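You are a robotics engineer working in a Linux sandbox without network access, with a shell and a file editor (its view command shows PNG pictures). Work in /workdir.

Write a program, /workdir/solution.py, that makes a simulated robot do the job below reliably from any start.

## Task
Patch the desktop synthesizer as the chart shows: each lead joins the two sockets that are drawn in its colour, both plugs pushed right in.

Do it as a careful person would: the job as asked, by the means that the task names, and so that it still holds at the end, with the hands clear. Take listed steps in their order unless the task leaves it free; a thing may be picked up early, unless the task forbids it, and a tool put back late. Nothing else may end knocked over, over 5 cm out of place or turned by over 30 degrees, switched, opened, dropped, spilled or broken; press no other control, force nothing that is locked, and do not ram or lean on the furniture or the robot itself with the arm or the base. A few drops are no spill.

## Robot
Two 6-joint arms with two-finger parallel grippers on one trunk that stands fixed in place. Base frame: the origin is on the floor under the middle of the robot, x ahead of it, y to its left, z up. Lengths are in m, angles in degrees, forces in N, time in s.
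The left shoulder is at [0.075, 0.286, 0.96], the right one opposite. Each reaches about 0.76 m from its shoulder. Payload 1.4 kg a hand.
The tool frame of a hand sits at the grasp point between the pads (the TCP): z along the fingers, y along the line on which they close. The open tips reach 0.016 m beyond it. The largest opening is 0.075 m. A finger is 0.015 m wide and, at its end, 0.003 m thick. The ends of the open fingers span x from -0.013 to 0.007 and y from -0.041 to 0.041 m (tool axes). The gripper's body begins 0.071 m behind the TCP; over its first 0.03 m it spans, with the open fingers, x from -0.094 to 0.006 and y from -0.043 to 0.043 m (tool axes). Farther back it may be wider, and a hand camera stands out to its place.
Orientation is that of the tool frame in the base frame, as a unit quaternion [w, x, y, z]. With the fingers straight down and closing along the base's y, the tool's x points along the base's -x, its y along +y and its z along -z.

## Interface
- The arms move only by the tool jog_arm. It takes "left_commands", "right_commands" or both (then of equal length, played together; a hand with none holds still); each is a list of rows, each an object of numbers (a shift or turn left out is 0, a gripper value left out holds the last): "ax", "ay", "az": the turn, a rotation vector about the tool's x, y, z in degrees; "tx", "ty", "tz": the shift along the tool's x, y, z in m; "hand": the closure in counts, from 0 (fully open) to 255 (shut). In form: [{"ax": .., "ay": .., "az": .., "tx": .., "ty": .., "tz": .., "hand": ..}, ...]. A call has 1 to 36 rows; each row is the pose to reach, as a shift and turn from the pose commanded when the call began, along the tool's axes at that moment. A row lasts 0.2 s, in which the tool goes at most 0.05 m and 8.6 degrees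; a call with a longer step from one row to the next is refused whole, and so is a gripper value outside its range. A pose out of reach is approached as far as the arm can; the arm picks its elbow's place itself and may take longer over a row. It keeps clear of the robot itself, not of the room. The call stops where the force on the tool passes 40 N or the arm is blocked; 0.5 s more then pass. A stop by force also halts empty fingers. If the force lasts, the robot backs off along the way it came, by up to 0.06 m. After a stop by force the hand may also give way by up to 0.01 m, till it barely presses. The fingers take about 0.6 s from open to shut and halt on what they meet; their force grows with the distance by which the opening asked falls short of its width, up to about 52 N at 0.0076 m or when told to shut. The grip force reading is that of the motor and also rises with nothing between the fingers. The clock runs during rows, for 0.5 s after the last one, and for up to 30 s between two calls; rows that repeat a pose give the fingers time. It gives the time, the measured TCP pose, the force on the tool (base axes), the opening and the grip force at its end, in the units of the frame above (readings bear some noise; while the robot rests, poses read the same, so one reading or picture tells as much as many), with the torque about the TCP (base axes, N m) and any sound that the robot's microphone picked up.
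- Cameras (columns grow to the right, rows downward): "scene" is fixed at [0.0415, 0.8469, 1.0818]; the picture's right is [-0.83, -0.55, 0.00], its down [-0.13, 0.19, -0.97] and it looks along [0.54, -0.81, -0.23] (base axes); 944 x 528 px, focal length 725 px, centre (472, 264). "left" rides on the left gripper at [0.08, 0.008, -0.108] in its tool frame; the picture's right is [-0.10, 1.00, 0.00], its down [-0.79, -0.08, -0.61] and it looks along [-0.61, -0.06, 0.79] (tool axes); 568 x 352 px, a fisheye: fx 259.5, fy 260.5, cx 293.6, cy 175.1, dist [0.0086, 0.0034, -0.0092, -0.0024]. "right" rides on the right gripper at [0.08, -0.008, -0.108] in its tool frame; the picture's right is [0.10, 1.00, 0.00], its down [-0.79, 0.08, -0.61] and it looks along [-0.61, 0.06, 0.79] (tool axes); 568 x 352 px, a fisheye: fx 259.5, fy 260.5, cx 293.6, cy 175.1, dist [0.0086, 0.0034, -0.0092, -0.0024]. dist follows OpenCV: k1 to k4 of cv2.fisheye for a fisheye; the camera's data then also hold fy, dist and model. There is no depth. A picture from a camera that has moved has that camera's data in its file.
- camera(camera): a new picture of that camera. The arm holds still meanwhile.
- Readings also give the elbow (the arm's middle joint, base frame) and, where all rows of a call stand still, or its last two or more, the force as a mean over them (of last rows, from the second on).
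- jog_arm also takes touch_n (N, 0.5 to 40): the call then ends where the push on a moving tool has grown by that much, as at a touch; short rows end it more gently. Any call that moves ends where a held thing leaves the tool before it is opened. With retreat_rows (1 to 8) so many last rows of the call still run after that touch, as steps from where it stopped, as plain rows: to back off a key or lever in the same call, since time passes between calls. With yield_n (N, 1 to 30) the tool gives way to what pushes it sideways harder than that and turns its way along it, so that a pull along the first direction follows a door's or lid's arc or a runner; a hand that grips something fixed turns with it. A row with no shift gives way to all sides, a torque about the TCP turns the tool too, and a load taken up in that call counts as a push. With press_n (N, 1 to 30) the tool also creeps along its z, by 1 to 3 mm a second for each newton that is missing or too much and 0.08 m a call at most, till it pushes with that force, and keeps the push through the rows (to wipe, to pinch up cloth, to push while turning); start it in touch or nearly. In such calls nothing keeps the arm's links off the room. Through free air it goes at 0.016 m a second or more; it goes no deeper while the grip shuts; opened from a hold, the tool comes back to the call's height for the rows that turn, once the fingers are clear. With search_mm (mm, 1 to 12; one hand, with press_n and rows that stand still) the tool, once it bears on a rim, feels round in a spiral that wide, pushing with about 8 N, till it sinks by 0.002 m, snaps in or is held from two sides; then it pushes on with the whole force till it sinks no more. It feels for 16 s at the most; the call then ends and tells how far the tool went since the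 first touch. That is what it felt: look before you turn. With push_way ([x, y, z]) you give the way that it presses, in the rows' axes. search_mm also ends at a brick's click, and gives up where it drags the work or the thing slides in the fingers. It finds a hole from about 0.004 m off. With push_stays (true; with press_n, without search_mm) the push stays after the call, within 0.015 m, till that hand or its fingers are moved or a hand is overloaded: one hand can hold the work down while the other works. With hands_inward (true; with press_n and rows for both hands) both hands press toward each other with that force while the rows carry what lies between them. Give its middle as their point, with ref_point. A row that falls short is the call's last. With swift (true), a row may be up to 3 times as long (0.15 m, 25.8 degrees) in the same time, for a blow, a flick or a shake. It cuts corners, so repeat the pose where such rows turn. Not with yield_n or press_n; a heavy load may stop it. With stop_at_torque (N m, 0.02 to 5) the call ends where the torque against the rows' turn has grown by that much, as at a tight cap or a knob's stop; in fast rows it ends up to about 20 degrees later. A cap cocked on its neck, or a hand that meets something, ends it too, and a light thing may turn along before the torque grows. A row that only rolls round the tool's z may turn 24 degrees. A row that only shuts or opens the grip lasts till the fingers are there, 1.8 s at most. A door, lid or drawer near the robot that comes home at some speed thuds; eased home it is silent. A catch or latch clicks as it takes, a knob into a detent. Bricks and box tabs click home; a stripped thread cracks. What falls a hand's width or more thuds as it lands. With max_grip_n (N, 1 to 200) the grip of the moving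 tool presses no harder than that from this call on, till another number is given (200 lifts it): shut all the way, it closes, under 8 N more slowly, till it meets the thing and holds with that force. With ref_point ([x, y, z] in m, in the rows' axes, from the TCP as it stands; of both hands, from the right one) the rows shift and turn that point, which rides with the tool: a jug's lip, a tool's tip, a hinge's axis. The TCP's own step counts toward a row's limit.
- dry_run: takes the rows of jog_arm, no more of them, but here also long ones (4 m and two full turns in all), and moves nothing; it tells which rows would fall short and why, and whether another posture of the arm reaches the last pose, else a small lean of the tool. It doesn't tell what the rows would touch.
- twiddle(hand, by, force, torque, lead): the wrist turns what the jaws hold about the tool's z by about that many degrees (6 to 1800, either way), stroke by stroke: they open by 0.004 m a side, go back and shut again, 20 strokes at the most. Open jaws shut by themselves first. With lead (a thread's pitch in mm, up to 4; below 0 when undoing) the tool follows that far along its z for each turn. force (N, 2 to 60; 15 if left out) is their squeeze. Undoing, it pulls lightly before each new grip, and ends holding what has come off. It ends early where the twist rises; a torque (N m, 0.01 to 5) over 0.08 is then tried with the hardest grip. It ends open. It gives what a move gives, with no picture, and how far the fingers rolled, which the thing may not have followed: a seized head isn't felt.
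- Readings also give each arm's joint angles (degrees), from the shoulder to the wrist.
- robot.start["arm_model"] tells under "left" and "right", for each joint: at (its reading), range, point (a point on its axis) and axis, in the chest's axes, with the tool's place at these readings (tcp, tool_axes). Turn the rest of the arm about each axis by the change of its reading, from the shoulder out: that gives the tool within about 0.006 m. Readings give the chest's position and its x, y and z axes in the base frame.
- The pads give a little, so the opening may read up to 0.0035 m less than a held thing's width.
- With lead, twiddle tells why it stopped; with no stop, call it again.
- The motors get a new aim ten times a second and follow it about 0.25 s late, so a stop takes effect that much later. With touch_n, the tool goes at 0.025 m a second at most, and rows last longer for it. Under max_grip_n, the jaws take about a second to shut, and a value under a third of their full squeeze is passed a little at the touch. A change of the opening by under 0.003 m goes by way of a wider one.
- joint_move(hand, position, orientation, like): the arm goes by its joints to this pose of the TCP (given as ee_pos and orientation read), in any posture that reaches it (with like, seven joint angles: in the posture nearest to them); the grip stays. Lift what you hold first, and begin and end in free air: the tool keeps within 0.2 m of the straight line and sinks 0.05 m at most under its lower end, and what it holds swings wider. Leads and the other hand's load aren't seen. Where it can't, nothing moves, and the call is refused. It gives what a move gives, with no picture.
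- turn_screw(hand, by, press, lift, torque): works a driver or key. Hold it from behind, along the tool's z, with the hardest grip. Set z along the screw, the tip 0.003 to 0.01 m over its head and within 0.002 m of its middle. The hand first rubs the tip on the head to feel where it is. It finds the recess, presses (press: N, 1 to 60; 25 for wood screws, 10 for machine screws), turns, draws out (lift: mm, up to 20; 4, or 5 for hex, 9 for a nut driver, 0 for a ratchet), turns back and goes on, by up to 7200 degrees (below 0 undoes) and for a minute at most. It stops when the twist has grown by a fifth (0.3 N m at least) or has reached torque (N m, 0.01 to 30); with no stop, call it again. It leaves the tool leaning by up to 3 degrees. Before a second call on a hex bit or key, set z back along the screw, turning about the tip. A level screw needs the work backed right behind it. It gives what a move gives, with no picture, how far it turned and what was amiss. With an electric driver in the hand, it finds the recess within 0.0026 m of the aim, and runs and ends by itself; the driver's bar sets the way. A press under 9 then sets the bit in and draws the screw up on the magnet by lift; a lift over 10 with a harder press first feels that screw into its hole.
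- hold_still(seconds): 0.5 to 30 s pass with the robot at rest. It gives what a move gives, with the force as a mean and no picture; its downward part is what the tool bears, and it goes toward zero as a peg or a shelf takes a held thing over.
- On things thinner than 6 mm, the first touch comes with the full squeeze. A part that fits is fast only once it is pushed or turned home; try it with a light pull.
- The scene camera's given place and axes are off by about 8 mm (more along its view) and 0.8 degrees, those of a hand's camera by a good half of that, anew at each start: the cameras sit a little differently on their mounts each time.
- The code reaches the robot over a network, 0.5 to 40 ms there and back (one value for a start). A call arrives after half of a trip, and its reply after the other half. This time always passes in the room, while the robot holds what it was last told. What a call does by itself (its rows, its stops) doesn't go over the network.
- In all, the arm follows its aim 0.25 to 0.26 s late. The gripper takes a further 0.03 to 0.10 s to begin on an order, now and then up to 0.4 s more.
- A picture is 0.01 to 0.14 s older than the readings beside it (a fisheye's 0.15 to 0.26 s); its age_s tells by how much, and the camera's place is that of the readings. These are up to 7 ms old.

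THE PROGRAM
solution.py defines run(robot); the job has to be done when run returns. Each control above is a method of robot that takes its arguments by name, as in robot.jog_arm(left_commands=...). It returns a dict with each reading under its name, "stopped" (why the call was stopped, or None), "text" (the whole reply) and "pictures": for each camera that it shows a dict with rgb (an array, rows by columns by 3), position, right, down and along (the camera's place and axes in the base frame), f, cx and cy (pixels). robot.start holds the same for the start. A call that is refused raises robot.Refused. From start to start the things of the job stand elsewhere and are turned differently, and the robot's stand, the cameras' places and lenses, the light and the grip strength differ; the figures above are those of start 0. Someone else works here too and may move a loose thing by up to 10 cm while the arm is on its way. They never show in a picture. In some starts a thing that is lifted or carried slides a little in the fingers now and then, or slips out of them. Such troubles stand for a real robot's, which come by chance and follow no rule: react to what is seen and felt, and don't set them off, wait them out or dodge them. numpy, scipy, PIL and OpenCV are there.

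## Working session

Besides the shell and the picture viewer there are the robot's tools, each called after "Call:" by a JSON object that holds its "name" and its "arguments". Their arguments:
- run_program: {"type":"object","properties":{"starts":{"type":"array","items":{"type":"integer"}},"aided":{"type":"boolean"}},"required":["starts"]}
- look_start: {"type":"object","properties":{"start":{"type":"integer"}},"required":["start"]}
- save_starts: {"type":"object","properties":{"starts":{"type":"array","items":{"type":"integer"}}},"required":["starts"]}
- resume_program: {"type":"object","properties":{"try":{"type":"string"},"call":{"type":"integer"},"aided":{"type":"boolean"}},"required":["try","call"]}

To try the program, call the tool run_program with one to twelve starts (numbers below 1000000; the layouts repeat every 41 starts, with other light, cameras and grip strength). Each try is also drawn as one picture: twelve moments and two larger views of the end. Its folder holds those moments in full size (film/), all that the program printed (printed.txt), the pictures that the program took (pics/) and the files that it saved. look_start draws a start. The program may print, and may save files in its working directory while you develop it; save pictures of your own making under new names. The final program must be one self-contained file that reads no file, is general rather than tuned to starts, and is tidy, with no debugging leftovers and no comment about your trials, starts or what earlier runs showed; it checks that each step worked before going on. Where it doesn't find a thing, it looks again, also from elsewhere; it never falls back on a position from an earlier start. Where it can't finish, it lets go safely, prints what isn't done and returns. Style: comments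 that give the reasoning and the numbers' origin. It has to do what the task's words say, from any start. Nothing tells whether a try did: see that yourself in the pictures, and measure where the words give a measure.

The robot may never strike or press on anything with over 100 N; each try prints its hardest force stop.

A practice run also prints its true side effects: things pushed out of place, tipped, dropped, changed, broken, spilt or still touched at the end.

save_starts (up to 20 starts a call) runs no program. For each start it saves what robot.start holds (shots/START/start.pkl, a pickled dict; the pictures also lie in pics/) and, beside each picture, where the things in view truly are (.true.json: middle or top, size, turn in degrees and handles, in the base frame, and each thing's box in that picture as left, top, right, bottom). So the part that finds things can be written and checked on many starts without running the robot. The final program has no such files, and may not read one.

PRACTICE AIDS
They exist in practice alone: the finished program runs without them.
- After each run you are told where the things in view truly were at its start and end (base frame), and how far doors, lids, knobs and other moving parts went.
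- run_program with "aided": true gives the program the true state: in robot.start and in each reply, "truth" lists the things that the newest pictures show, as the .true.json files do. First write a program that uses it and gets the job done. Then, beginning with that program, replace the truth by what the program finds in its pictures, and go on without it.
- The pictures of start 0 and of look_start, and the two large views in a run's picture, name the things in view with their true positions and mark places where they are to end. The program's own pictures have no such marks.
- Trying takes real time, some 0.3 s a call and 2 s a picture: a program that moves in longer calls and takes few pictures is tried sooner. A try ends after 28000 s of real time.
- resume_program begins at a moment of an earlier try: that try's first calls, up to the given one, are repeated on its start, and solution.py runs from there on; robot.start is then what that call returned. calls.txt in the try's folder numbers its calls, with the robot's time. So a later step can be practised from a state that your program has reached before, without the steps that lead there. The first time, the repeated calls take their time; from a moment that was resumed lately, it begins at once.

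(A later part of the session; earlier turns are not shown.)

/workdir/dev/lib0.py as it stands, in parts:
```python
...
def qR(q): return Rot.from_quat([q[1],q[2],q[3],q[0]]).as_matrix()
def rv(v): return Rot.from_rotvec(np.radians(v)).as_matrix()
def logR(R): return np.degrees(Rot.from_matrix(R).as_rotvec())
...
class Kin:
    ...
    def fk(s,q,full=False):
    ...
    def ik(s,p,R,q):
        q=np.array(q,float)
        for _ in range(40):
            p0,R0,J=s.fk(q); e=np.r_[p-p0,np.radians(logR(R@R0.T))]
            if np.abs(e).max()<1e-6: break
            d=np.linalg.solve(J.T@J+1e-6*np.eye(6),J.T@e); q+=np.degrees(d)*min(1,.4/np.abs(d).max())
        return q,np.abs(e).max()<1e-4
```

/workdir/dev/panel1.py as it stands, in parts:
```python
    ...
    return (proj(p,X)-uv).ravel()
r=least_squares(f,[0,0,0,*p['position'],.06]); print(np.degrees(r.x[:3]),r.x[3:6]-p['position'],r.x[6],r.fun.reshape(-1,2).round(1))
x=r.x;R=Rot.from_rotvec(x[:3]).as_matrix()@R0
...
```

Call:
{"name": "run_program", "arguments": {"starts": [0,1,2,3], "aided": true}}

```text
start 0: the program crashed; ended at 5 s after 5 calls; force stops 0; side effects: none; picture: runs/007_start0/film.png
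truly, at the start (base frame, m): red patch lead middle [0.496, -0.104, 0.743]; red patch plug middle [0.345, -0.013, 0.745], turned -125.0 degrees; red patch plug middle [0.665, -0.151, 0.745], turned 89.0 degrees; blue patch lead middle [0.485, -0.085, 0.745]; blue patch plug middle [0.321, -0.154, 0.745], turned 115.0 degrees; blue patch plug middle [0.655, -0.034, 0.745], turned 106.0 degrees; green patch lead middle [0.49, -0.198, 0.743]; green patch plug middle [0.312, -0.195, 0.745], turned -86.0 degrees; green patch plug middle [0.668, -0.2, 0.745], turned 92.0 degrees; yellow patch lead middle [0.495, -0.235, 0.743]; yellow patch plug middle [0.317, -0.235, 0.745], turned -84.0 degrees; yellow patch plug middle [0.673, -0.235, 0.745], turned 95.0 degrees; purple patch lead middle [0.495, -0.26, 0.743]; purple patch plug middle [0.317, -0.26, 0.745], turned -84.0 degrees; purple patch plug middle [0.673, -0.26, 0.745], turned 95.0 degrees; desktop synthesizer middle [0.49, 0.303, 0.767], turned -86.0 degrees
truly, at the end (base frame, m): red patch lead middle [0.496, -0.104, 0.743]; red patch plug middle [0.345, -0.013, 0.745], turned -125.0 degrees; red patch plug middle [0.665, -0.151, 0.745], turned 89.0 degrees; blue patch lead middle [0.485, -0.085, 0.745]; blue patch plug middle [0.321, -0.154, 0.745], turned 115.0 degrees; blue patch plug middle [0.655, -0.034, 0.745], turned 106.0 degrees; green patch lead middle [0.49, -0.198, 0.743]; green patch plug middle [0.312, -0.195, 0.745], turned -86.0 degrees; green patch plug middle [0.668, -0.2, 0.745], turned 92.0 degrees; yellow patch lead middle [0.495, -0.235, 0.743]; yellow patch plug middle [0.317, -0.235, 0.745], turned -84.0 degrees; yellow patch plug middle [0.673, -0.235, 0.745], turned 95.0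 degrees; purple patch lead middle [0.495, -0.26, 0.743]; purple patch plug middle [0.317, -0.26, 0.745], turned -84.0 degrees; purple patch plug middle [0.673, -0.26, 0.745], turned 95.0 degrees; desktop synthesizer middle [0.49, 0.303, 0.767], turned -86.0 degrees
Traceback (most recent call last):
  File "solution.py", line 85, in run
    go(h,[K[h].fk(qq+a*np.array([.6,.6,.6,1,1,1]))[:2] for a in [2,2,-1.7,-1.7,1.4,1.4,-1.2,-1.2,1,1,-.8,-.8,.6,.6,-.4,-.4,.2,.2,0,0]]+[(p,R)],'dither'); b.pic(h)
    ~~^^^^^^^^^^^^^^^^^^^^^^^^^^^^^^^^^^^^^^^^^^^^^^^^^^^^^^^^^^^^^^^^^^^^^^^^^^^^^^^^^^^^^^^^^^^^^^^^^^^^^^^^^^^^^^^^^^^^^^^^^^^^^^^^^^^^^^^^^^^^^^^^^^
  File "solution.py", line 67, in go
    b.rows(h,rows); cmd[h]=L[-1]
    ~~~~~~^^^^^^^^
  File "solution.py", line 20, in rows
    return s.call('jog_arm',**{h+'_commands':[dict(zip(['tx','ty','tz','ax','ay','az'],map(float,r[:6])),**({'hand':r[6]} if len(r)>6 else {})) for r in rows]},**k)
           ~~~~~~^^^^^^^^^^^^^^^^^^^^^^^^^^^^^^^^^^^^^^^^^^^^^^^^^^^^^^^^^^^^^^^^^^^^^^^^^^^^^^^^^^^^^^^^^^^^^^^^^^^^^^^^^^^^^^^^^^^^^^^^^^^^^^^^^^^^^^^^^^^^^^^^^^^
  File "solution.py", line 13, in call
    r=getattr(s.r,fn)(**k); s.S.update(r)
Refused: row 3 steps farther than a row can; nothing moved

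start 1: the program crashed; ended at 6 s after 5 calls; force stops 0; side effects: none; picture: runs/007_start1/film.png
truly, at the start (base frame, m): red patch lead middle [0.394, -0.141, 0.743]; red patch plug middle [0.216, -0.143, 0.745], turned -85.0 degrees; red patch plug middle [0.572, -0.139, 0.745], turned 95.0 degrees; blue patch lead middle [0.395, -0.185, 0.743]; blue patch plug middle [0.217, -0.185, 0.745], turned -85.0 degrees; blue patch plug middle [0.573, -0.185, 0.745], turned 94.0 degrees; green patch lead middle [0.395, -0.21, 0.743]; green patch plug middle [0.217, -0.21, 0.745], turned -84.0 degrees; green patch plug middle [0.573, -0.21, 0.745], turned 94.0 degrees; yellow patch lead middle [0.395, -0.235, 0.743]; yellow patch plug middle [0.217, -0.235, 0.745], turned -84.0 degrees; yellow patch plug middle [0.573, -0.235, 0.745], turned 95.0 degrees; purple patch lead middle [0.395, -0.26, 0.743]; purple patch plug middle [0.217, -0.26, 0.745], turned -84.0 degrees; purple patch plug middle [0.573, -0.26, 0.745], turned 95.0 degrees; desktop synthesizer middle [0.396, 0.298, 0.767], turned -68.0 degrees
truly, at the end (base frame, m): red patch lead middle [0.394, -0.141, 0.743]; red patch plug middle [0.216, -0.143, 0.745], turned -85.0 degrees; red patch plug middle [0.572, -0.139, 0.745], turned 95.0 degrees; blue patch lead middle [0.395, -0.185, 0.743]; blue patch plug middle [0.217, -0.185, 0.745], turned -85.0 degrees; blue patch plug middle [0.573, -0.185, 0.745], turned 94.0 degrees; green patch lead middle [0.395, -0.21, 0.743]; green patch plug middle [0.217, -0.21, 0.745], turned -84.0 degrees; green patch plug middle [0.573, -0.21, 0.745], turned 94.0 degrees; yellow patch lead middle [0.395, -0.235, 0.743]; yellow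 patch plug middle [0.217, -0.235, 0.745], turned -84.0 degrees; yellow patch plug middle [0.573, -0.235, 0.745], turned 95.0 degrees; purple patch lead middle [0.395, -0.26, 0.743]; purple patch plug middle [0.217, -0.26, 0.745], turned -84.0 degrees; purple patch plug middle [0.573, -0.26, 0.745], turned 95.0 degrees; desktop synthesizer middle [0.396, 0.298, 0.767], turned -68.0 degrees
Traceback (most recent call last):
  File "solution.py", line 85, in run
    go(h,[K[h].fk(qq+a*np.array([.6,.6,.6,1,1,1]))[:2] for a in [2,2,-1.7,-1.7,1.4,1.4,-1.2,-1.2,1,1,-.8,-.8,.6,.6,-.4,-.4,.2,.2,0,0]]+[(p,R)],'dither'); b.pic(h)
    ~~^^^^^^^^^^^^^^^^^^^^^^^^^^^^^^^^^^^^^^^^^^^^^^^^^^^^^^^^^^^^^^^^^^^^^^^^^^^^^^^^^^^^^^^^^^^^^^^^^^^^^^^^^^^^^^^^^^^^^^^^^^^^^^^^^^^^^^^^^^^^^^^^^^
  File "solution.py", line 67, in go
    b.rows(h,rows); cmd[h]=L[-1]
    ~~~~~~^^^^^^^^
  File "solution.py", line 20, in rows
    return s.call('jog_arm',**{h+'_commands':[dict(zip(['tx','ty','tz','ax','ay','az'],map(float,r[:6])),**({'hand':r[6]} if len(r)>6 else {})) for r in rows]},**k)
           ~~~~~~^^^^^^^^^^^^^^^^^^^^^^^^^^^^^^^^^^^^^^^^^^^^^^^^^^^^^^^^^^^^^^^^^^^^^^^^^^^^^^^^^^^^^^^^^^^^^^^^^^^^^^^^^^^^^^^^^^^^^^^^^^^^^^^^^^^^^^^^^^^^^^^^^^^
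  File "solution.py", line 13, in call
    r=getattr(s.r,fn)(**k); s.S.update(r)
Refused: row 3 steps farther than a row can; nothing moved

start 2: the program crashed; ended at 6 s after 5 calls; force stops 0; side effects: none; picture: runs/007_start2/film.png
truly, at the start (base frame, m): red patch lead middle [0.517, -0.058, 0.743]; red patch plug middle [0.346, -0.006, 0.745], turned -102.0 degrees; red patch plug middle [0.687, -0.109, 0.745], turned 77.0 degrees; blue patch lead middle [0.545, -0.185, 0.743]; blue patch plug middle [0.367, -0.185, 0.745], turned -85.0 degrees; blue patch plug middle [0.723, -0.185, 0.745], turned 94.0 degrees; green patch lead middle [0.545, -0.21, 0.743]; green patch plug middle [0.367, -0.21, 0.745], turned -84.0 degrees; green patch plug middle [0.723, -0.21, 0.745], turned 94.0 degrees; yellow patch lead middle [0.545, -0.235, 0.743]; yellow patch plug middle [0.367, -0.235, 0.745], turned -84.0 degrees; yellow patch plug middle [0.723, -0.235, 0.745], turned 95.0 degrees; purple patch lead middle [0.545, -0.26, 0.743]; purple patch plug middle [0.367, -0.26, 0.745], turned -84.0 degrees; purple patch plug middle [0.723, -0.26, 0.745], turned 95.0 degrees; desktop synthesizer middle [0.558, 0.255, 0.767], turned -86.0 degrees
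truly, at the end (base frame, m): red patch lead middle [0.517, -0.058, 0.743]; red patch plug middle [0.346, -0.006, 0.745], turned -102.0 degrees; red patch plug middle [0.687, -0.109, 0.745], turned 77.0 degrees; blue patch lead middle [0.545, -0.185, 0.743]; blue patch plug middle [0.367, -0.185, 0.745], turned -85.0 degrees; blue patch plug middle [0.723, -0.185, 0.745], turned 94.0 degrees; green patch lead middle [0.545, -0.21, 0.743]; green patch plug middle [0.367, -0.21, 0.745], turned -84.0 degrees; green patch plug middle [0.723, -0.21, 0.745], turned 94.0 degrees; yellow patch lead middle [0.545, -0.235, 0.743]; yellow patch plug middle [0.367, -0.235, 0.745], turned -84.0 degrees; yellow patch plug middle [0.723, -0.235, 0.745], turned 95.0 degrees; purple patch lead middle [0.545, -0.26, 0.743]; purple patch plug middle [0.367, -0.26, 0.745], turned -84.0 degrees; purple patch plug middle [0.723, -0.26, 0.745], turned 95.0 degrees; desktop synthesizer middle [0.558, 0.255, 0.767], turned -86.0 degrees
Traceback (most recent call last):
  File "solution.py", line 85, in run
    go(h,[K[h].fk(qq+a*np.array([.6,.6,.6,1,1,1]))[:2] for a in [2,2,-1.7,-1.7,1.4,1.4,-1.2,-1.2,1,1,-.8,-.8,.6,.6,-.4,-.4,.2,.2,0,0]]+[(p,R)],'dither'); b.pic(h)
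    ~~^^^^^^^^^^^^^^^^^^^^^^^^^^^^^^^^^^^^^^^^^^^^^^^^^^^^^^^^^^^^^^^^^^^^^^^^^^^^^^^^^^^^^^^^^^^^^^^^^^^^^^^^^^^^^^^^^^^^^^^^^^^^^^^^^^^^^^^^^^^^^^^^^^
  File "solution.py", line 67, in go
    b.rows(h,rows); cmd[h]=L[-1]
    ~~~~~~^^^^^^^^
  File "solution.py", line 20, in rows
    return s.call('jog_arm',**{h+'_commands':[dict(zip(['tx','ty','tz','ax','ay','az'],map(float,r[:6])),**({'hand':r[6]} if len(r)>6 else {})) for r in rows]},**k)
           ~~~~~~^^^^^^^^^^^^^^^^^^^^^^^^^^^^^^^^^^^^^^^^^^^^^^^^^^^^^^^^^^^^^^^^^^^^^^^^^^^^^^^^^^^^^^^^^^^^^^^^^^^^^^^^^^^^^^^^^^^^^^^^^^^^^^^^^^^^^^^^^^^^^^^^^^^
  File "solution.py", line 13, in call
    r=getattr(s.r,fn)(**k); s.S.update(r)
Refused: row 3 steps farther than a row can; nothing moved

start 3: the program crashed; ended at 5 s after 5 calls; force stops 0; side effects: none; picture: runs/007_start3/film.png
truly, at the start (base frame, m): red patch lead middle [0.414, -0.12, 0.743]; red patch plug middle [0.239, -0.153, 0.745], turned -75.0 degrees; red patch plug middle [0.588, -0.087, 0.745], turned 105.0 degrees; blue patch lead middle [0.445, -0.185, 0.743]; blue patch plug middle [0.267, -0.185, 0.745], turned -85.0 degrees; blue patch plug middle [0.623, -0.185, 0.745], turned 94.0 degrees; green patch lead middle [0.445, -0.21, 0.743]; green patch plug middle [0.267, -0.21, 0.745], turned -84.0 degrees; green patch plug middle [0.623, -0.21, 0.745], turned 94.0 degrees; yellow patch lead middle [0.445, -0.235, 0.743]; yellow patch plug middle [0.267, -0.235, 0.745], turned -84.0 degrees; yellow patch plug middle [0.623, -0.235, 0.745], turned 95.0 degrees; purple patch lead middle [0.458, -0.269, 0.743]; purple patch plug middle [0.28, -0.269, 0.745], turned -85.0 degrees; purple patch plug middle [0.636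, -0.269, 0.745], turned 94.0 degrees; desktop synthesizer middle [0.479, 0.301, 0.767], turned -76.0 degrees
truly, at the end (base frame, m): red patch lead middle [0.414, -0.12, 0.743]; red patch plug middle [0.239, -0.153, 0.745], turned -75.0 degrees; red patch plug middle [0.588, -0.087, 0.745], turned 105.0 degrees; blue patch lead middle [0.445, -0.185, 0.743]; blue patch plug middle [0.267, -0.185, 0.745], turned -85.0 degrees; blue patch plug middle [0.623, -0.185, 0.745], turned 94.0 degrees; green patch lead middle [0.445, -0.21, 0.743]; green patch plug middle [0.267, -0.21, 0.745], turned -84.0 degrees; green patch plug middle [0.623, -0.21, 0.745], turned 94.0 degrees; yellow patch lead middle [0.445, -0.235, 0.743]; yellow patch plug middle [0.267, -0.235, 0.745], turned -84.0 degrees; yellow patch plug middle [0.623, -0.235, 0.745], turned 95.0 degrees; purple patch lead middle [0.458, -0.269, 0.743]; purple patch plug middle [0.28, -0.269, 0.745], turned -85.0 degrees; purple patch plug middle [0.636, -0.269, 0.745], turned 94.0 degrees; desktop synthesizer middle [0.479, 0.301, 0.767], turned -76.0 degrees
Traceback (most recent call last):
  File "solution.py", line 85, in run
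    go(h,[K[h].fk(qq+a*np.array([.6,.6,.6,1,1,1]))[:2] for a in [2,2,-1.7,-1.7,1.4,1.4,-1.2,-1.2,1,1,-.8,-.8,.6,.6,-.4,-.4,.2,.2,0,0]]+[(p,R)],'dither'); b.pic(h)
    ~~^^^^^^^^^^^^^^^^^^^^^^^^^^^^^^^^^^^^^^^^^^^^^^^^^^^^^^^^^^^^^^^^^^^^^^^^^^^^^^^^^^^^^^^^^^^^^^^^^^^^^^^^^^^^^^^^^^^^^^^^^^^^^^^^^^^^^^^^^^^^^^^^^^
  File "solution.py", line 67, in go
    b.rows(h,rows); cmd[h]=L[-1]
    ~~~~~~^^^^^^^^
  File "solution.py", line 20, in rows
    return s.call('jog_arm',**{h+'_commands':[dict(zip(['tx','ty','tz','ax','ay','az'],map(float,r[:6])),**({'hand':r[6]} if len(r)>6 else {})) for r in rows]},**k)
           ~~~~~~^^^^^^^^^^^^^^^^^^^^^^^^^^^^^^^^^^^^^^^^^^^^^^^^^^^^^^^^^^^^^^^^^^^^^^^^^^^^^^^^^^^^^^^^^^^^^^^^^^^^^^^^^^^^^^^^^^^^^^^^^^^^^^^^^^^^^^^^^^^^^^^^^^^
  File "solution.py", line 13, in call
    r=getattr(s.r,fn)(**k); s.S.update(r)
Refused: row 3 steps farther than a row can; nothing moved
```

```bash
cd /workdir/dev; cat > id1.py <<'EOF'
from u import *; from lib0 import *
import sys
np.set_printoptions(precision=2,suppress=True,linewidth=200)
M,REC,LOG=pickle.load(open(glob.glob('../runs/%s*/log.pkl'%sys.argv[1])[0],'rb'))
K={h:Kin(M[h],np.array([0,0,.96])) for h in M}
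for tag,h,(p,R),S in REC:
    if h!='left': continue
    q=np.array(S[h+'_joint angles'])[K[h].k]; pm=np.array(S[h+'_ee_pos']); Rm=qR(S[h+'_orientation'])
    qm,_=K[h].ik(pm,Rm,q); qc,_=K[h].ik(p,R,q); J=K[h].fk(q)[2]
    tau=J.T@np.r_[S[h+'_force'],S[h+'_moment']]
    print('%-7s'%tag,'fkerr %.1f'%(np.linalg.norm(K[h].fk(q)[0]-pm)*1e3),qc-qm,'mm',((pm-p)*1e3).round(1),'tau',tau)
EOF
python3 id1.py 007 | head -48
```

```text
Traceback (most recent call last):
  File "/workdir/dev/id1.py", line 4, in <module>
    M,REC,LOG=pickle.load(open(glob.glob('../runs/%s*/log.pkl'%sys.argv[1])[0],'rb'))
                               ~~~~~~~~~~~~~~~~~~~~~~~~~~~~~~~~~~~~~~~~~~~~^^^
IndexError: list index out of range
```

```bash
cd /workdir; sed -i 's/for a in \[2,2,-1.7,-1.7,1.4,1.4,-1.2,-1.2,1,1,-.8,-.8,.6,.6,-.4,-.4,.2,.2,0,0\]/for a in [1.3,1.3,-1.2,-1.2,1.05,1.05,-.9,-.9,.75,.75,-.6,-.6,.45,.45,-.3,-.3,.15,.15,0,0]/' solution.py; grep -c "1.3,1.3" solution.py
```

```text
1
```

Call:
{"name": "run_program", "arguments": {"starts": [0], "aided": true}}

```text
start 0: the program ran to its end; ended at 179 s after 138 calls; force stops 0; side effects: none; picture: runs/008_start0/film.png
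truly, at the start (base frame, m): red patch lead middle [0.496, -0.104, 0.743]; red patch plug middle [0.345, -0.013, 0.745], turned -125.0 degrees; red patch plug middle [0.665, -0.151, 0.745], turned 89.0 degrees; blue patch lead middle [0.485, -0.085, 0.745]; blue patch plug middle [0.321, -0.154, 0.745], turned 115.0 degrees; blue patch plug middle [0.655, -0.034, 0.745], turned 106.0 degrees; green patch lead middle [0.49, -0.198, 0.743]; green patch plug middle [0.312, -0.195, 0.745], turned -86.0 degrees; green patch plug middle [0.668, -0.2, 0.745], turned 92.0 degrees; yellow patch lead middle [0.495, -0.235, 0.743]; yellow patch plug middle [0.317, -0.235, 0.745], turned -84.0 degrees; yellow patch plug middle [0.673, -0.235, 0.745], turned 95.0 degrees; purple patch lead middle [0.495, -0.26, 0.743]; purple patch plug middle [0.317, -0.26, 0.745], turned -84.0 degrees; purple patch plug middle [0.673, -0.26, 0.745], turned 95.0 degrees; desktop synthesizer middle [0.49, 0.303, 0.767], turned -86.0 degrees
truly, at the end (base frame, m): red patch lead middle [0.496, -0.104, 0.743]; red patch plug middle [0.345, -0.013, 0.745], turned -125.0 degrees; blue patch lead middle [0.485, -0.085, 0.745]; blue patch plug middle [0.321, -0.154, 0.745], turned 115.0 degrees; blue patch plug middle [0.655, -0.034, 0.745], turned 106.0 degrees; green patch lead middle [0.49, -0.198, 0.743]; green patch plug middle [0.312, -0.195, 0.745], turned -86.0 degrees; green patch plug middle [0.668, -0.2, 0.745], turned 92.0 degrees; yellow patch lead middle [0.495, -0.235, 0.743]; yellow patch plug middle [0.317, -0.235, 0.745], turned -84.0 degrees; yellow patch plug middle [0.673, -0.235, 0.745], turned 95.0 degrees; purple patch lead middle [0.495, -0.26, 0.743]; purple patch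 plug middle [0.317, -0.26, 0.745], turned -84.0 degrees; purple patch plug middle [0.673, -0.26, 0.745], turned 95.0 degrees; desktop synthesizer middle [0.49, 0.303, 0.767], turned -86.0 degrees
```

```bash
cd /workdir/dev; python3 id1.py 008 | head -44
```

```text
big     fkerr 0.4 [-0.41  0.77 -0.78  0.09 -0.59 -0.61] mm [-3.  -0.4  2.2] tau [-0.04  0.53  1.44  1.03 -0.    0.18]
big     fkerr 0.4 [ 0.32  0.68 -0.25  0.06 -0.19  0.49] mm [1.5 3.  4.1] tau [-0.09  1.28  2.01  1.48  0.01  0.13]
dither  fkerr 0.4 [ 0.07  0.06 -0.3  -0.17 -0.19 -0.15] mm [-1.3  1.8 -0.7] tau [ 0.1   0.48  0.92  0.74 -0.08  0.1 ]
big     fkerr 0.4 [-0.02  0.37  0.07 -0.07 -0.35 -0.2 ] mm [0.1 0.9 2.3] tau [ 0.22 -0.16  0.1   0.22 -0.12  0.09]
ramp1   fkerr 0.3 [ 0.09  0.54  0.18  0.25 -0.1   0.04] mm [2.2 2.1 3.9] tau [-0.07 -0.28 -0.23 -0.02  0.08 -0.05]
ramp1   fkerr 0.3 [0.19 0.67 0.29 0.29 0.   0.22] mm [3.  2.9 5. ] tau [-0.15 -0.41 -0.44 -0.14  0.08 -0.05]
ramp1   fkerr 0.6 [0.16 0.48 0.38 0.29 0.03 0.17] mm [3.4 2.7 4.3] tau [-0.38 -0.12  0.03  0.11  0.2  -0.08]
ramp1   fkerr 0.6 [0.33 0.59 0.01 0.43 0.07 0.08] mm [1.8 2.8 3.3] tau [-0.18 -0.03  0.08  0.04  0.12 -0.06]
ramp1   fkerr 0.3 [0.31 0.53 0.15 0.48 0.19 0.25] mm [2.9 2.9 3.5] tau [-0.09 -0.17 -0.04  0.04  0.02 -0.01]
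ramp1   fkerr 0.3 [0.49 0.63 0.1  0.61 0.41 0.5 ] mm [3.3 3.6 3.8] tau [-0.15 -0.47 -0.36 -0.01  0.08 -0.05]
ramp1   fkerr 0.4 [0.26 0.44 0.36 0.28 0.3  0.38] mm [3.6 2.5 3.8] tau [-0.22 -0.23  0.01  0.12  0.1  -0.03]
ramp1   fkerr 0.2 [0.4  0.69 0.25 0.41 0.42 0.56] mm [3.8 3.2 4.5] tau [-0.03 -0.09 -0.13 -0.04  0.02 -0.05]
ramp-1  fkerr 0.2 [ 0.21  0.45 -0.12 -0.15  0.13  0.31] mm [-0.8  0.6  1.9] tau [ 0.16  0.27  0.46  0.2  -0.11  0.06]
ramp-1  fkerr 0.3 [ 0.12  0.26 -0.39 -0.38 -0.03  0.21] mm [-3.5 -0.7 -0.2] tau [ 0.48  0.27  0.58  0.32 -0.25  0.07]
ramp-1  fkerr 0.6 [-0.02  0.03 -0.55 -0.08 -0.18 -0.13] mm [-3.5 -1.3 -2.1] tau [ 0.39  0.49  0.94  0.53 -0.21  0.17]
ramp-1  fkerr 0.6 [-0.14 -0.22 -0.68 -0.3  -0.27 -0.27] mm [-5.2 -2.7 -4. ] tau [-0.01  0.43  0.44  0.12  0.02  0.05]
ramp-1  fkerr 0.2 [-0.33 -0.39 -0.8  -0.11 -0.57 -0.63] mm [-5.4 -3.2 -5.5] tau [ 0.33  0.33  0.53  0.27 -0.15  0.09]
ramp-1  fkerr 0.6 [-0.05 -0.58 -0.28 -0.41 -0.42 -0.1 ] mm [-4.3 -1.1 -4.5] tau [-0.11  0.27 -0.48 -0.54  0.03  0.  ]
ramp-1  fkerr 0.2 [-0.23 -0.44 -0.52 -0.31 -0.65 -0.48] mm [-4.9 -2.  -4.8] tau [ 0.13  0.44  0.41  0.09 -0.08  0.04]
ramp-1  fkerr 0.2 [-0.17 -0.72 -0.36 -0.48 -0.41 -0.49] mm [-4.8 -2.5 -5.7] tau [ 0.26  0.55  0.81  0.38 -0.11  0.12]
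big     fkerr 0.5 [ 0.03  0.93 -0.89  0.36  0.17  0.06] mm [-2.3  0.8  1.2] tau [-0.27  0.66  1.3   0.7   0.16 -0.16]
dither  fkerr 0.4 [-0.03  0.13 -0.02 -0.05  0.11 -0.02] mm [-0.3 -0.4  0.7] tau [ 0.1   0.12  0.26  0.11 -0.04 -0.01]
big     fkerr 0.4 [ 0.01  1.33 -1.97  1.5  -0.17 -0.34] mm [-2.  -0.8  0. ] tau [ 0.06  0.58  1.7   1.28 -0.01  0.09]
big     fkerr 0.6 [ 0.14  0.89 -0.45 -0.28  0.18  0.3 ] mm [-2.3  0.8  3.7] tau [-0.14  0.16  0.78  0.61  0.07 -0.15]
dither  fkerr 0.5 [-0.1   0.11 -0.58  0.3  -0.01 -0.06] mm [-2.1 -0.5 -1.7] tau [-0.28 -0.01 -0.21 -0.18  0.09 -0.02]
big     fkerr 0.4 [-0.25 -0.67  0.45  0.4   0.27  0.25] mm [ 3.4 -2.3 -1.5] tau [ 0.14 -0.29 -1.14 -0.85 -0.09  0.13]
ramp1   fkerr 0.2 [-0.1  -0.32  0.27  0.41  0.3   0.33] mm [ 2.6 -1.5 -0.5] tau [ 0.32 -0.22 -0.71 -0.48 -0.19  0.06]
ramp1   fkerr 0.3 [ 0.06 -0.12  0.41  0.12  0.22  0.14] mm [ 2.5 -0.4  1.2] tau [-0.04 -0.1   0.02  0.07  0.02 -0.03]
ramp1   fkerr 0.1 [0.15 0.25 0.3  0.38 0.16 0.32] mm [3.3 0.2 2.7] tau [-0.4  -0.13 -0.42 -0.32  0.21  0.04]
ramp1   fkerr 0.4 [0.28 0.35 0.05 0.17 0.36 0.05] mm [1.3 0.4 1.9] tau [-0.37 -0.53 -0.52 -0.14  0.23 -0.  ]
ramp1   fkerr 0.3 [0.28 0.7  0.16 0.36 0.33 0.16] mm [3.  0.4 4.3] tau [-0.29 -0.15 -0.14 -0.04  0.19 -0.07]
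ramp1   fkerr 0.4 [0.34 0.61 0.21 0.3  0.41 0.34] mm [2.8 0.5 3.9] tau [-0.43 -0.42 -0.51 -0.15  0.26 -0.05]
ramp1   fkerr 0.6 [0.45 0.64 0.11 0.43 0.53 0.5 ] mm [2.8 0.8 3.6] tau [-0.4  -0.55 -0.3   0.14  0.23 -0.08]
ramp1   fkerr 0.6 [ 0.4   0.84 -0.16  0.59  0.31  0.56] mm [2.1 1.2 3.5] tau [-0.08 -0.31 -0.22  0.06  0.05 -0.06]
ramp-1  fkerr 0.2 [ 0.19  0.65 -0.52  0.22  0.04  0.21] mm [-1.4  1.1  1.1] tau [ 0.12  0.13 -0.03 -0.11 -0.06  0.02]
ramp-1  fkerr 0.3 [-0.02  0.33 -0.6  -0.12 -0.21  0.01] mm [-3.5  0.8 -0.8] tau [ 0.21  0.26  0.35  0.17 -0.1  -0.02]
ramp-1  fkerr 0.3 [-0.11  0.08 -0.59 -0.3  -0.24 -0.19] mm [-4.3  0.4 -2. ] tau [-0.12  0.16  0.6   0.41  0.08 -0.04]
ramp-1  fkerr 0.5 [-0.2  -0.14 -0.45 -0.19 -0.43 -0.41] mm [-3.1  0.3 -2.6] tau [-0.11  0.08  0.37  0.28  0.03 -0.03]
ramp-1  fkerr 0.4 [-0.25 -0.32 -0.35 -0.24 -0.46 -0.46] mm [-2.9  0.  -3.1] tau [ 0.23  0.22  0.25  0.07 -0.11  0.02]
ramp-1  fkerr 0.5 [-0.12 -0.37 -0.49 -0.03 -0.3  -0.48] mm [-2.8  0.3 -4. ] tau [ 0.32  0.15 -0.32 -0.39 -0.17  0.1 ]
ramp-1  fkerr 0.3 [-0.31 -0.5  -0.77 -0.17 -0.59 -0.28] mm [-5.2  0.3 -6. ] tau [-0.26  0.49  0.62  0.23  0.11 -0.01]
ramp-1  fkerr 0.2 [-0.34 -0.42 -0.72 -0.38 -0.52 -0.31] mm [-5.6 -0.1 -5.5] tau [-0.18  0.4   0.49  0.16  0.08 -0.02]
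big     fkerr 0.5 [ 0.18  0.56 -0.43  0.03 -0.51 -0.45] mm [-1.2  2.6  1.4] tau [-0.49  0.67  1.22  0.7   0.23 -0.01]
dither  fkerr 0.7 [ 0.01 -0.05  0.2  -0.01 -0.23  0.04] mm [1.2 0.6 0.7] tau [ 0.08  0.09 -0.01 -0.03 -0.03 -0.02]
```

```bash
cd /workdir/dev; cat > vis0.py <<'EOF'
import numpy as np, cv2
from scipy.spatial.transform import Rotation as Rot
def rotvec(v): return cv2.Rodrigues(np.asarray(v,float))[0]
class View:
    def __init__(s,p):
        s.rgb=np.asarray(p['rgb']); s.f=np.array([p['f'],p.get('fy',p['f'])]); s.c=np.array([p['cx'],p['cy']])
        s.dist=p.get('dist') if p.get('model')=='fisheye' else None
        u,_,v=np.linalg.svd(np.array([p['right'],p['down'],p['along']],float).T); s.R=u@v; s.C=np.array(p['position'],float)
        s.log=np.log(cv2.cvtColor(s.rgb,cv2.COLOR_RGB2GRAY).astype(np.float32)+12)
    def px(s,X):
        if s.dist is None: return s.c+s.f*X[...,:2]/np.maximum(X[...,2:],1e-3)
        r=np.hypot(X[...,0],X[...,1])+1e-12; th=np.arctan2(r,X[...,2]); k=s.dist; t=np.minimum(th*th,1.8)
        return s.c+s.f*X[...,:2]*(th*(1+t*(k[0]+t*(k[1]+t*(k[2]+t*k[3]))))/r)[...,None]
def sample(im,uv,fill=np.nan):
    m=uv.astype(np.float32).reshape(-1,uv.shape[-2],2)
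    o=cv2.remap(im,m,None,cv2.INTER_LINEAR,borderValue=(fill,)*4)
    return o.reshape(uv.shape[:-1]+im.shape[2:])
G=dict(pitch=.037,back=.008,front=-.048,nut=.0015,bx=.153,b0=-.017,b1=.035,cx=.16,cy=.085)
def holes(G): return np.array([[(i-3.5)*G['pitch'],y,G['nut']] for y in (G['back'],G['front']) for i in range(8)])
def edges(G):
    P=[];N=[]
    def line(a,b,n,k):
        for t in np.linspace(0,1,k): P.append([*(np.array(a)*(1-t)+np.array(b)*t),0]);N.append([*n,0])
    line((-.145,G['b0']),(.145,G['b0']),(0,-1),30); line((-.145,G['b1']),(.145,G['b1']),(0,1),30)
    line((-.15,-G['cy']),(.15,-G['cy']),(0,1),20)
    for s in (-1,1):
        line((s*G['bx'],-.012),(s*G['bx'],.03),(s,0),6); line((s*G['cx'],-.078),(s*G['cx'],.075),(-s,0),12)
    return np.array(P,float),np.array(N,float)
def peak(y):
    "row-wise arg max with parabolic refinement"
    y=np.nan_to_num(y,nan=-9); i=np.clip(y.argmax(1),1,y.shape[1]-2); r=np.arange(len(y))
    a,b,c=y[r,i-1],y[r,i],y[r,i+1]
    return i+np.clip(.5*(a-c)/np.minimum(a-2*b+c,-1e-6),-1,1),b
def measure(v,R,C,rad,G=G):
    "R,C camera pose in panel frame"
    pr=lambda X:v.px((X-C)@R)
    P,N=edges(G); T=np.cross(N,[0,0,1.])
    p=pr(P); t=pr(P+T*1e-3)-p; t/=np.linalg.norm(t,axis=1)[:,None]; n=t[:,::-1]*[1,-1]
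    d=((pr(P+N*1e-3)-p)*n).sum(1); n*=np.sign(d)[:,None]
    K=int(rad)+3; s=np.arange(-K,K+.1,.5)
    prof=sample(v.log,p[:,None,None]+n[:,None,None]*s[None,None,:,None]+t[:,None,None]*np.arange(-2,3)[None,:,None,None]).mean(1)
    g=np.exp(prof); g=(g[:,6:]-g[:,:-6]); c=prof[:,6:]-prof[:,:-6]; ss=s[3:-3]
    i,b=peak(g*(1-.3*(ss/K)**2)); off=ss[0]+i*.5; cc=c[np.arange(len(c)),np.round(i).astype(int)]
    ok=np.nan_to_num(cc)>.3
    E=(np.where(ok)[0],(p+n*off[:,None])[ok],n[ok])
    Hs=[];Hi=[]
    if rad<=5:
        a=np.arange(12)*np.pi/6; ring=np.stack([np.cos(a),np.sin(a),0*a],1)
        for k,h in enumerate(holes(G)):
            c0=pr(h); sc=np.linalg.norm(pr(h+[.001,0,0])-c0)
            o=np.stack(np.meshgrid(*[np.arange(-rad,rad+.1,.5)]*2),-1)
            inner=np.vstack([pr(h+ring[::2]*.0012),c0]); outer=pr(h+ring*.0035)
            I=sample(v.log,o[:,:,None]+inner).mean(-1); O=sample(v.log,o[:,:,None]+outer)
            S=np.nan_to_num(O.mean(-1)-I); j=np.unravel_index(S.argmax(),S.shape)
            if min(j)==0 or max(j)==len(S)-1 or S[j]<.15 or np.sort(O[j])[1]-I[j]<.08: continue
            x=peak(S[j[0]][None])[0][0]; y=peak(S[:,j[1]][None])[0][0]
            Hs.append(c0+np.array([x,y])*.5-rad);Hi.append(k)
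    return E,(np.array(Hi,int),np.array(Hs).reshape(-1,2))
def resid(v,R,C,M,G=G):
    (ei,ep,en),(hi,hp)=M
    return np.r_[((v.px((edges(G)[0][ei]-C)@R)-ep)*en).sum(1),(v.px((holes(G)[hi]-C)@R)-hp).ravel()]
def track(v,R,C,rads=(25,14,8,4,3,2),sig=(.1,.02)):
    R0,C0=R,C
    x=np.zeros(6)
    pose=lambda x:(rotvec(x[:3])@R0,C0+x[3:])
    W=np.repeat(1/np.array(sig),3)
    for rad in rads:
        M=measure(v,*pose(x),rad)
        for it in range(5):
            r=resid(v,*pose(x),M); J=np.stack([(resid(v,*pose(x+1e-5*e),M)-r)/1e-5 for e in np.eye(6)],1)
            sc=max(.4,rad/(2+it)); w=1/(1+(r/sc)**2)**2/sc**2
            x=x-np.linalg.solve(J.T@(J*w[:,None])+np.diag(W**2),J.T@(w*r)+W**2*x)
    r=resid(v,*pose(x),M); ne=len(M[0][0])
    return *pose(x),M,(int((abs(r[:ne])<.8).sum()),int((np.abs(r[ne:]).reshape(-1,2).max(1)<.8).sum()) if len(r)>ne else 0)
EOF
cat > cal1.py <<'EOF'
from u import *; from lib0 import *; from vis0 import *
import sys,time
np.set_printoptions(precision=2,suppress=True,linewidth=200)
M,REC,LOG=pickle.load(open(glob.glob('../runs/008*/log.pkl')[0],'rb'))
Rs=rv([0,0,-86]); S=np.array([.49,.303,.78]); out=[]
for L in LOG:
    h,p=list(L['pictures'].items())[0]; v=View(p); t=time.time()
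    R,C,m,q=track(v,Rs.T@v.R,Rs.T@(v.C-S))
    print(h,q,logR(Rs@R@v.R.T),(Rs@C+S-v.C)*1e3,'%.2f'%(time.time()-t)); out.append((h,v,R,C,m,q,L))
pickle.dump(out,open('../tmp/cal1.pkl','wb'))
EOF
python3 cal1.py
```

```text
left (54, 2) [1.52 3.54 1.33] [-1.95  7.26  9.35] 0.12
left (28, 3) [-0.55  4.    0.66] [ 3.51 17.91  6.27] 0.11
left (29, 3) [-0.1   3.71  0.76] [ 1.47 14.51  6.29] 0.11
left (75, 3) [-0.81  2.29  1.41] [-9.22 -2.91  1.14] 0.11
left (87, 5) [0.86 0.56 1.57] [-5.93 -6.64 -0.84] 0.11
left (90, 4) [0.68 0.72 1.22] [-7.1  -6.12  0.72] 0.12
left (100, 12) [-0.89  2.54  1.64] [  0.34 -12.27   8.33] 0.11
left (96, 0) [-0.04  1.18  1.43] [-3.97 -8.57  0.59] 0.11
left (94, 0) [-0.02  1.23  1.36] [-3.94 -9.27  0.49] 0.11
left (101, 4) [-0.17  1.19  0.99] [  2.42 -10.65   1.31] 0.11
left (101, 2) [0.28 2.14 1.53] [-9.55  0.48  2.  ] 0.11
left (95, 3) [0.14 2.14 1.35] [-9.18  0.96  1.43] 0.11
left (46, 7) [0.44 1.98 1.3 ] [-5.09  8.18  2.25] 0.11
left (49, 1) [0.07 3.2  0.63] [-5.53 10.73  0.18] 0.11
left (49, 0) [-0.34  2.89  0.58] [-5.79 14.09 -0.94] 0.11
left (103, 2) [0.02 2.49 1.34] [-11.61   0.45  -1.69] 0.12
left (103, 2) [0.24 0.84 1.49] [-7.67 -4.98 -2.1 ] 0.11
left (107, 2) [0.31 0.85 1.28] [-7.95 -5.39 -2.24] 0.12
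left (80, 5) [0.25 2.4  1.3 ] [-9.2  -2.31 -0.13] 0.11
left (41, 2) [-0.2   2.14  1.92] [  8.61 -17.05   2.31] 0.11
left (40, 3) [0.02 2.36 2.21] [  9.43 -17.12   1.92] 0.11
left (81, 5) [-0.29  1.82  1.61] [  6.74 -11.68   2.06] 0.11
left (80, 6) [-0.4   1.85  1.46] [ 1.11 -8.86  1.63] 0.11
left (76, 7) [-0.37  1.9   1.25] [  0.92 -10.01   1.63] 0.12
right (85, 2) [-0.86 -2.36  1.25] [-1.47 -1.26  1.9 ] 0.11
right (112, 9) [-0.56 -1.67  1.51] [-5.51 -0.67 -1.92] 0.12
right (112, 9) [-0.67 -1.51  1.59] [-6.09 -0.26 -1.09] 0.11
right (88, 7) [-0.73 -1.5   1.8 ] [-6.43 -0.59 -1.8 ] 0.11
right (100, 0) [-0.9  -2.39  0.8 ] [-0.46 -1.51  1.79] 0.11
right (98, 0) [-0.92 -2.4   0.85] [-0.61 -1.14  1.78] 0.11
right (95, 3) [-0.87 -2.16  1.52] [-3.07  0.08 -0.32] 0.11
right (105, 1) [-0.82 -1.74  1.34] [-3.81 -1.2  -2.82] 0.11
right (103, 2) [-0.8  -1.7   1.65] [-4.19 -0.64 -3.54] 0.11
right (91, 0) [-1.17 -2.25  1.25] [-4.59  1.48  0.12] 0.11
right (82, 3) [-0.98 -1.85  1.16] [1.04 1.55 4.5 ] 0.11
right (81, 2) [-0.73 -2.14  1.64] [0.39 1.89 2.55] 0.11
scene (91, 0) [-1.36  1.36 -0.69] [-3.51 13.03  1.41] 0.11
```

```bash
cd /workdir/dev; cat > cal2.py <<'EOF'
from u import *; from lib0 import *; from vis0 import *
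import vis0
np.set_printoptions(precision=2,suppress=True,linewidth=200)
out=pickle.load(open('../tmp/cal1.pkl','rb'))
keys=['pitch','back','front','nut','bx','b0','b1','cx']
F=[[v,R,C] for h,v,R,C,m,q,L in out if q[0]>75 and h!='scene']
for rnd in range(3):
    Ms=[measure(v,R,C,4) for v,R,C in F]
    def f(x):
        g=dict(G,**dict(zip(keys,x[:8])))
        return np.concatenate([resid(v,rotvec(x[8+6*i:11+6*i])@R,C+x[11+6*i:14+6*i],Ms[i],g) for i,(v,R,C) in enumerate(F)]+[[(g['pitch']-.037)*1e6]])
    r=least_squares(f,np.r_[[G[k] for k in keys],np.zeros(6*len(F))],loss='cauchy',f_scale=.5,max_nfev=12,x_scale='jac')
    G.update(zip(keys,r.x[:8])); print({k:round(float(G[k])*1e3,2) for k in G},np.median(abs(r.fun)))
    for i,a in enumerate(F): a[1]=rotvec(r.x[8+6*i:11+6*i])@a[1]; a[2]=a[2]+r.x[11+6*i:14+6*i]
yy,xx=np.mgrid[.1:-.1:-.00025,-.18:.18:.00025]
st=[sample(v.rgb.astype(np.float32),v.px((np.stack([xx,yy,0*xx],-1)-C)@R)) for v,R,C in F if C[2]<.22 ]
im=np.nanpercentile(np.array([s.mean(-1) for s in st]),70,axis=0)
cv2.imwrite('../tmp/a.png',np.nan_to_num(im).astype(np.uint8))
EOF
python3 cal2.py 2>&1 | grep -v -i warn
```

```text
{'pitch': 37.0, 'back': 7.01, 'front': -48.92, 'nut': 0.52, 'bx': 153.18, 'b0': -17.8, 'b1': 34.7, 'cx': 158.99, 'cy': 85.0} 0.10081415152106388
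{'pitch': 37.0, 'back': 6.98, 'front': -48.94, 'nut': 0.54, 'bx': 153.2, 'b0': -17.82, 'b1': 34.68, 'cx': 158.95, 'cy': 85.0} 0.1007747832187608
{'pitch': 37.0, 'back': 6.99, 'front': -48.94, 'nut': 0.53, 'bx': 153.2, 'b0': -17.82, 'b1': 34.69, 'cx': 158.96, 'cy': 85.0} 0.1016677385142657
```

View /workdir/tmp/a.png

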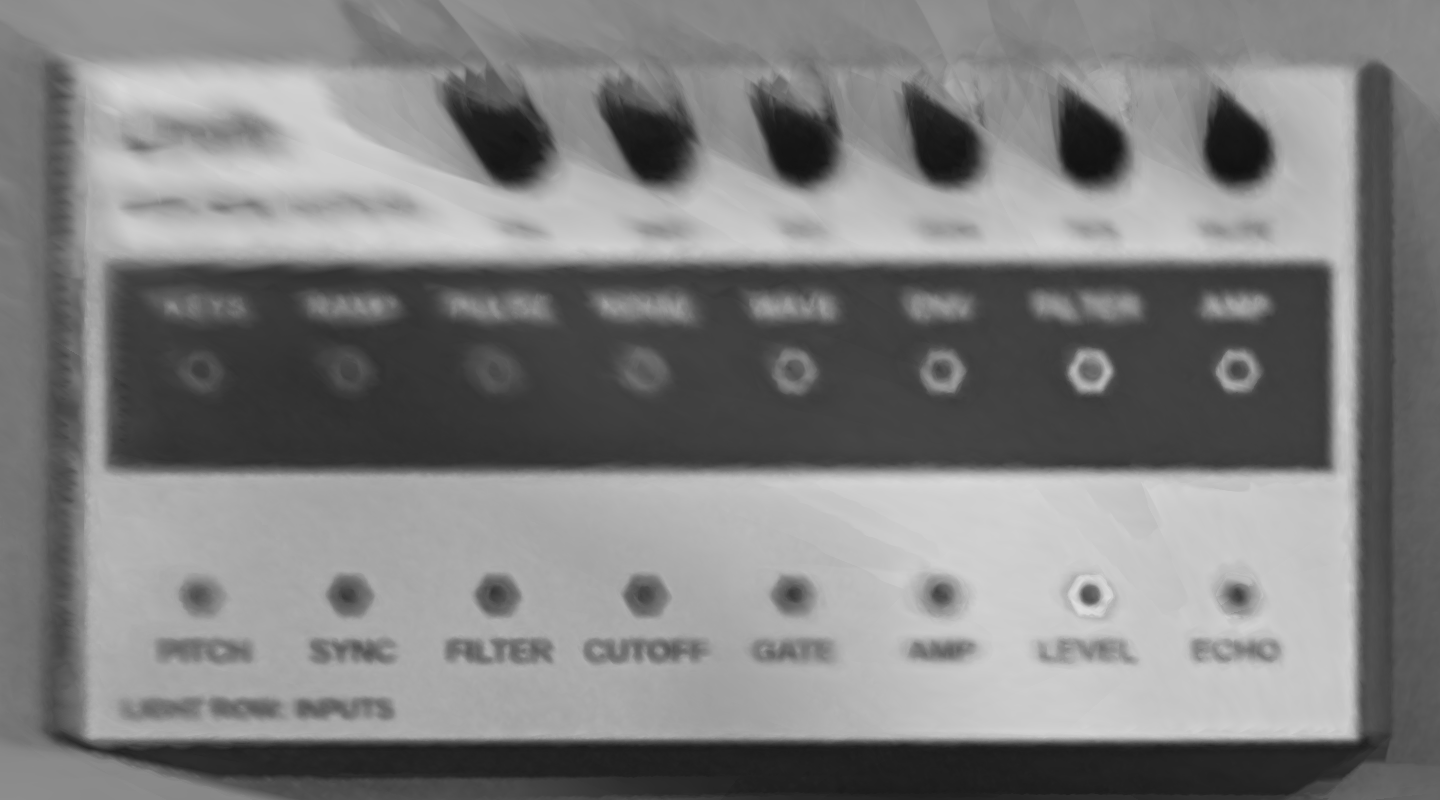

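```bash
cd /workdir/dev; sed -i 's/^G=dict.*/G=dict(pitch=.037,back=.007,front=-.049,nut=.0005,bx=.1532,b0=-.0178,b1=.0347,cx=.159,cy=.085)/' vis0.py; python3 cal1.py | awk '{printf "%s %s %s; ",$1,$2,$3}'; cat > cal3.py <<'EOF'
from u import *; from lib0 import *; from vis0 import *
np.set_printoptions(precision=2,suppress=True,linewidth=200)
out=pickle.load(open('../tmp/cal1.pkl','rb'))
M,REC,LOG=pickle.load(open(glob.glob('../runs/008*/log.pkl')[0],'rb'))
for H in ('left','right'):
  K=Kin(M[H],np.array([0,0,.96])); D=[]
  for h,v,R,C,m,q,L in out:
    if h!=H or q[1]<5: continue
    p,Rm=np.array(L[h+'_ee_pos']),qR(L[h+'_orientation'])
    q,_=K.ik(p,Rm,np.array(L[h+'_joint angles'])[K.k]); _,_,J,A,P=K.fk(q,True)
    # gravity moment arms
    ms=[(1,(P[1]+P[2])/2,1.2),(2,(P[2]+P[3])/2,1.0),(3,P[4],.4),(5,P[5]+Rm[:,2]*.03,.8)]
    tau=np.array([sum(np.cross(c-P[j],[0,0,-9.8*m])@A[j] for k,c,m in ms if k>=j) for j in range(6)])
    D.append((v,R,C,Rm,p,A,P,tau))
  print(H,len(D))
  for useg in (0,1):
    def f(x,show=0):
        Rs=rv([0,0,-86+x[0]]); S=np.array([.49,.303,.78])+x[1:4]*1e-3; o=[]
        for v,R,C,Rm,p,A,P,tau in D:
            dq=np.radians(x[4:10]+useg*x[10:16]*tau)
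            w=dq@A+Rm@np.radians(x[16:19]); t=dq@np.cross(A,v.C-P)+Rm@x[19:22]*1e-3
            o.append(np.r_[logR(Rs@R@(rotvec(w)@v.R).T)/.1,(Rs@C+S-v.C-t)*1e3/.5])
            if show: print(o[-1]*[.1,.1,.1,.5,.5,.5],tau)
        return np.r_[np.ravel(o),x[0]/.3,x[1:3]/.3,x[3]/1,x[4:10]/2,x[10:16]/1,x[16:19]/.5,x[19:22]/3]
    r=least_squares(f,np.zeros(22),loss='soft_l1'); x=r.x
    print(' syn',x[:4],'off',x[4:10],'g',x[10:16],'cam',x[16:19],x[19:22],'rms',np.sqrt((r.fun[:6*len(D)].reshape(-1,6)**2).mean(0))*[.1,.1,.1,.5,.5,.5])
  if H=='left': f(x,1)
EOF
echo; python3 cal3.py
```

```text
left (57, 9); left (35, 3); left (35, 3); left (76, 11); left (90, 9); left (94, 10); left (107, 16); left (102, 15); left (100, 13); left (107, 15); left (108, 15); left (106, 15); left (60, 8); left (51, 6); left (51, 6); left (110, 15); left (109, 14); left (111, 15); left (87, 13); left (47, 5); left (47, 5); left (84, 11); left (102, 14); left (101, 15); right (87, 3); right (111, 11); right (111, 12); right (88, 9); right (102, 2); right (99, 4); right (94, 4); right (103, 4); right (103, 5); right (91, 1); right (82, 6); right (82, 5); scene (96, 14); 
left 22
 syn [ 0.26 -5.07 -0.03  1.12] off [ 0.32 -0.47  0.63  0.92  1.04  2.04] g [-0.  0.  0. -0.  0.  0.] cam [0.38 0.54 0.05] [ 7.7  -2.6  -1.45] rms [0.32 0.17 0.14 0.51 0.81 0.74]
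 syn [ 0.28 -5.21 -0.03  0.79] off [ 0.34 -0.6  -0.33  0.96  1.04  2.07] g [-0.    0.02  0.24 -0.27  0.5   0.  ] cam [0.36 0.5  0.04] [ 7.62 -2.55 -1.52] rms [0.32 0.16 0.14 0.48 0.8  0.81]
[ 0.12  0.16 -0.02  0.57 -1.15  0.57] [ 0.    8.18  4.11  0.2   0.01 -0.  ]
[-0.74 -0.31 -0.08  0.42 -0.03 -1.57] [ 0.    6.09  4.36  0.41  0.13 -0.  ]
[ 0.5  -0.39  0.26  0.94 -0.84 -2.32] [ 0.    5.87  4.33  0.34 -0.06 -0.  ]
[ 0.29 -0.22 -0.11 -0.22 -0.05 -0.81] [ 0.    5.96  4.32  0.33 -0.07 -0.  ]
[-0.73 -0.32 -0.2  -0.17  1.19 -0.37] [ 0.    7.94  4.56  0.39  0.   -0.  ]
[-0.07 -0.03  0.06 -0.07  1.03 -0.17] [ 0.    7.52  4.3   0.43 -0.07 -0.  ]
[-0.02  0.01 -0.01 -0.09  0.19 -0.46] [ 0.    7.58  4.27  0.42 -0.07 -0.  ]
[-0.09  0.05 -0.25 -0.23 -0.94  0.68] [ 0.    5.69  4.43  0.38 -0.16 -0.  ]
[ 0.05 -0.15  0.19 -0.34  1.06 -0.07] [ 0.    6.61  4.57  0.6   0.03 -0.  ]
[ 0.05 -0.1   0.14 -0.1   0.52 -0.09] [ 0.    6.68  4.57  0.6   0.03 -0.  ]
[-0.01  0.01  0.25  0.9   0.62  0.05] [ 0.    9.28  4.39  0.2   0.01 -0.  ]
[ 0.16  0.12 -0.06 -0.39 -1.1   0.69] [ 0.    7.74  4.6   0.47  0.14 -0.  ]
[ 0.12  0.    0.13 -0.24  0.47  0.75] [ 0.    7.7   4.6   0.48  0.14 -0.  ]
[-0.17 -0.04 -0.1  -0.08 -0.63  0.06] [ 0.    3.94  4.66  0.73  0.16 -0.  ]
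[ 0.27 -0.15  0.13  0.18  1.01 -1.1 ] [ 0.    6.28  4.27  0.62 -0.1  -0.  ]
[ 0.33 -0.02 -0.08 -0.13  0.36 -0.7 ] [ 0.    6.31  4.26  0.61 -0.1  -0.  ]
[ 0.28 -0.03 -0.12 -0.72 -0.78 -0.39] [ 0.    6.35  4.81  0.82  0.   -0.  ]
[-0.48  0.02 -0.13  0.55 -1.4   1.09] [ 0.    8.06  4.49  0.45 -0.08 -0.  ]
[-0.41  0.19  0.08  1.1  -1.01  0.68] [ 0.    8.14  4.47  0.43 -0.08 -0.  ]
[-0.25 -0.02  0.14  0.48  0.19  0.42] [ 0.    6.38  4.49  0.39 -0.11 -0.  ]
[-0.04 -0.03  0.19  0.11  0.61  0.23] [ 0.    7.33  4.5   0.49 -0.1  -0.  ]
[-0.11  0.03 -0.07  0.05 -0.29  0.31] [ 0.    7.41  4.47  0.47 -0.1  -0.  ]
right 6
 syn [ 0.33 -0.06 -0.12 -0.06] off [ 0.92 -0.95  0.75 -1.09  1.99 -1.33] g [ 0.  0.  0. -0. -0. -0.] cam [-0.54  0.35 -0.11] [3.06 0.67 3.82] rms [0.21 0.12 0.21 0.55 0.51 0.59]
 syn [ 0.44 -0.05 -0.11 -0.03] off [ 0.84 -0.49  1.07 -1.53  1.88 -1.52] g [-0.   -0.04 -0.19  1.89  0.66  0.  ] cam [-0.47  0.2  -0.12] [3.61 0.69 5.44] rms [0.07 0.07 0.2  0.58 0.42 0.59]
```

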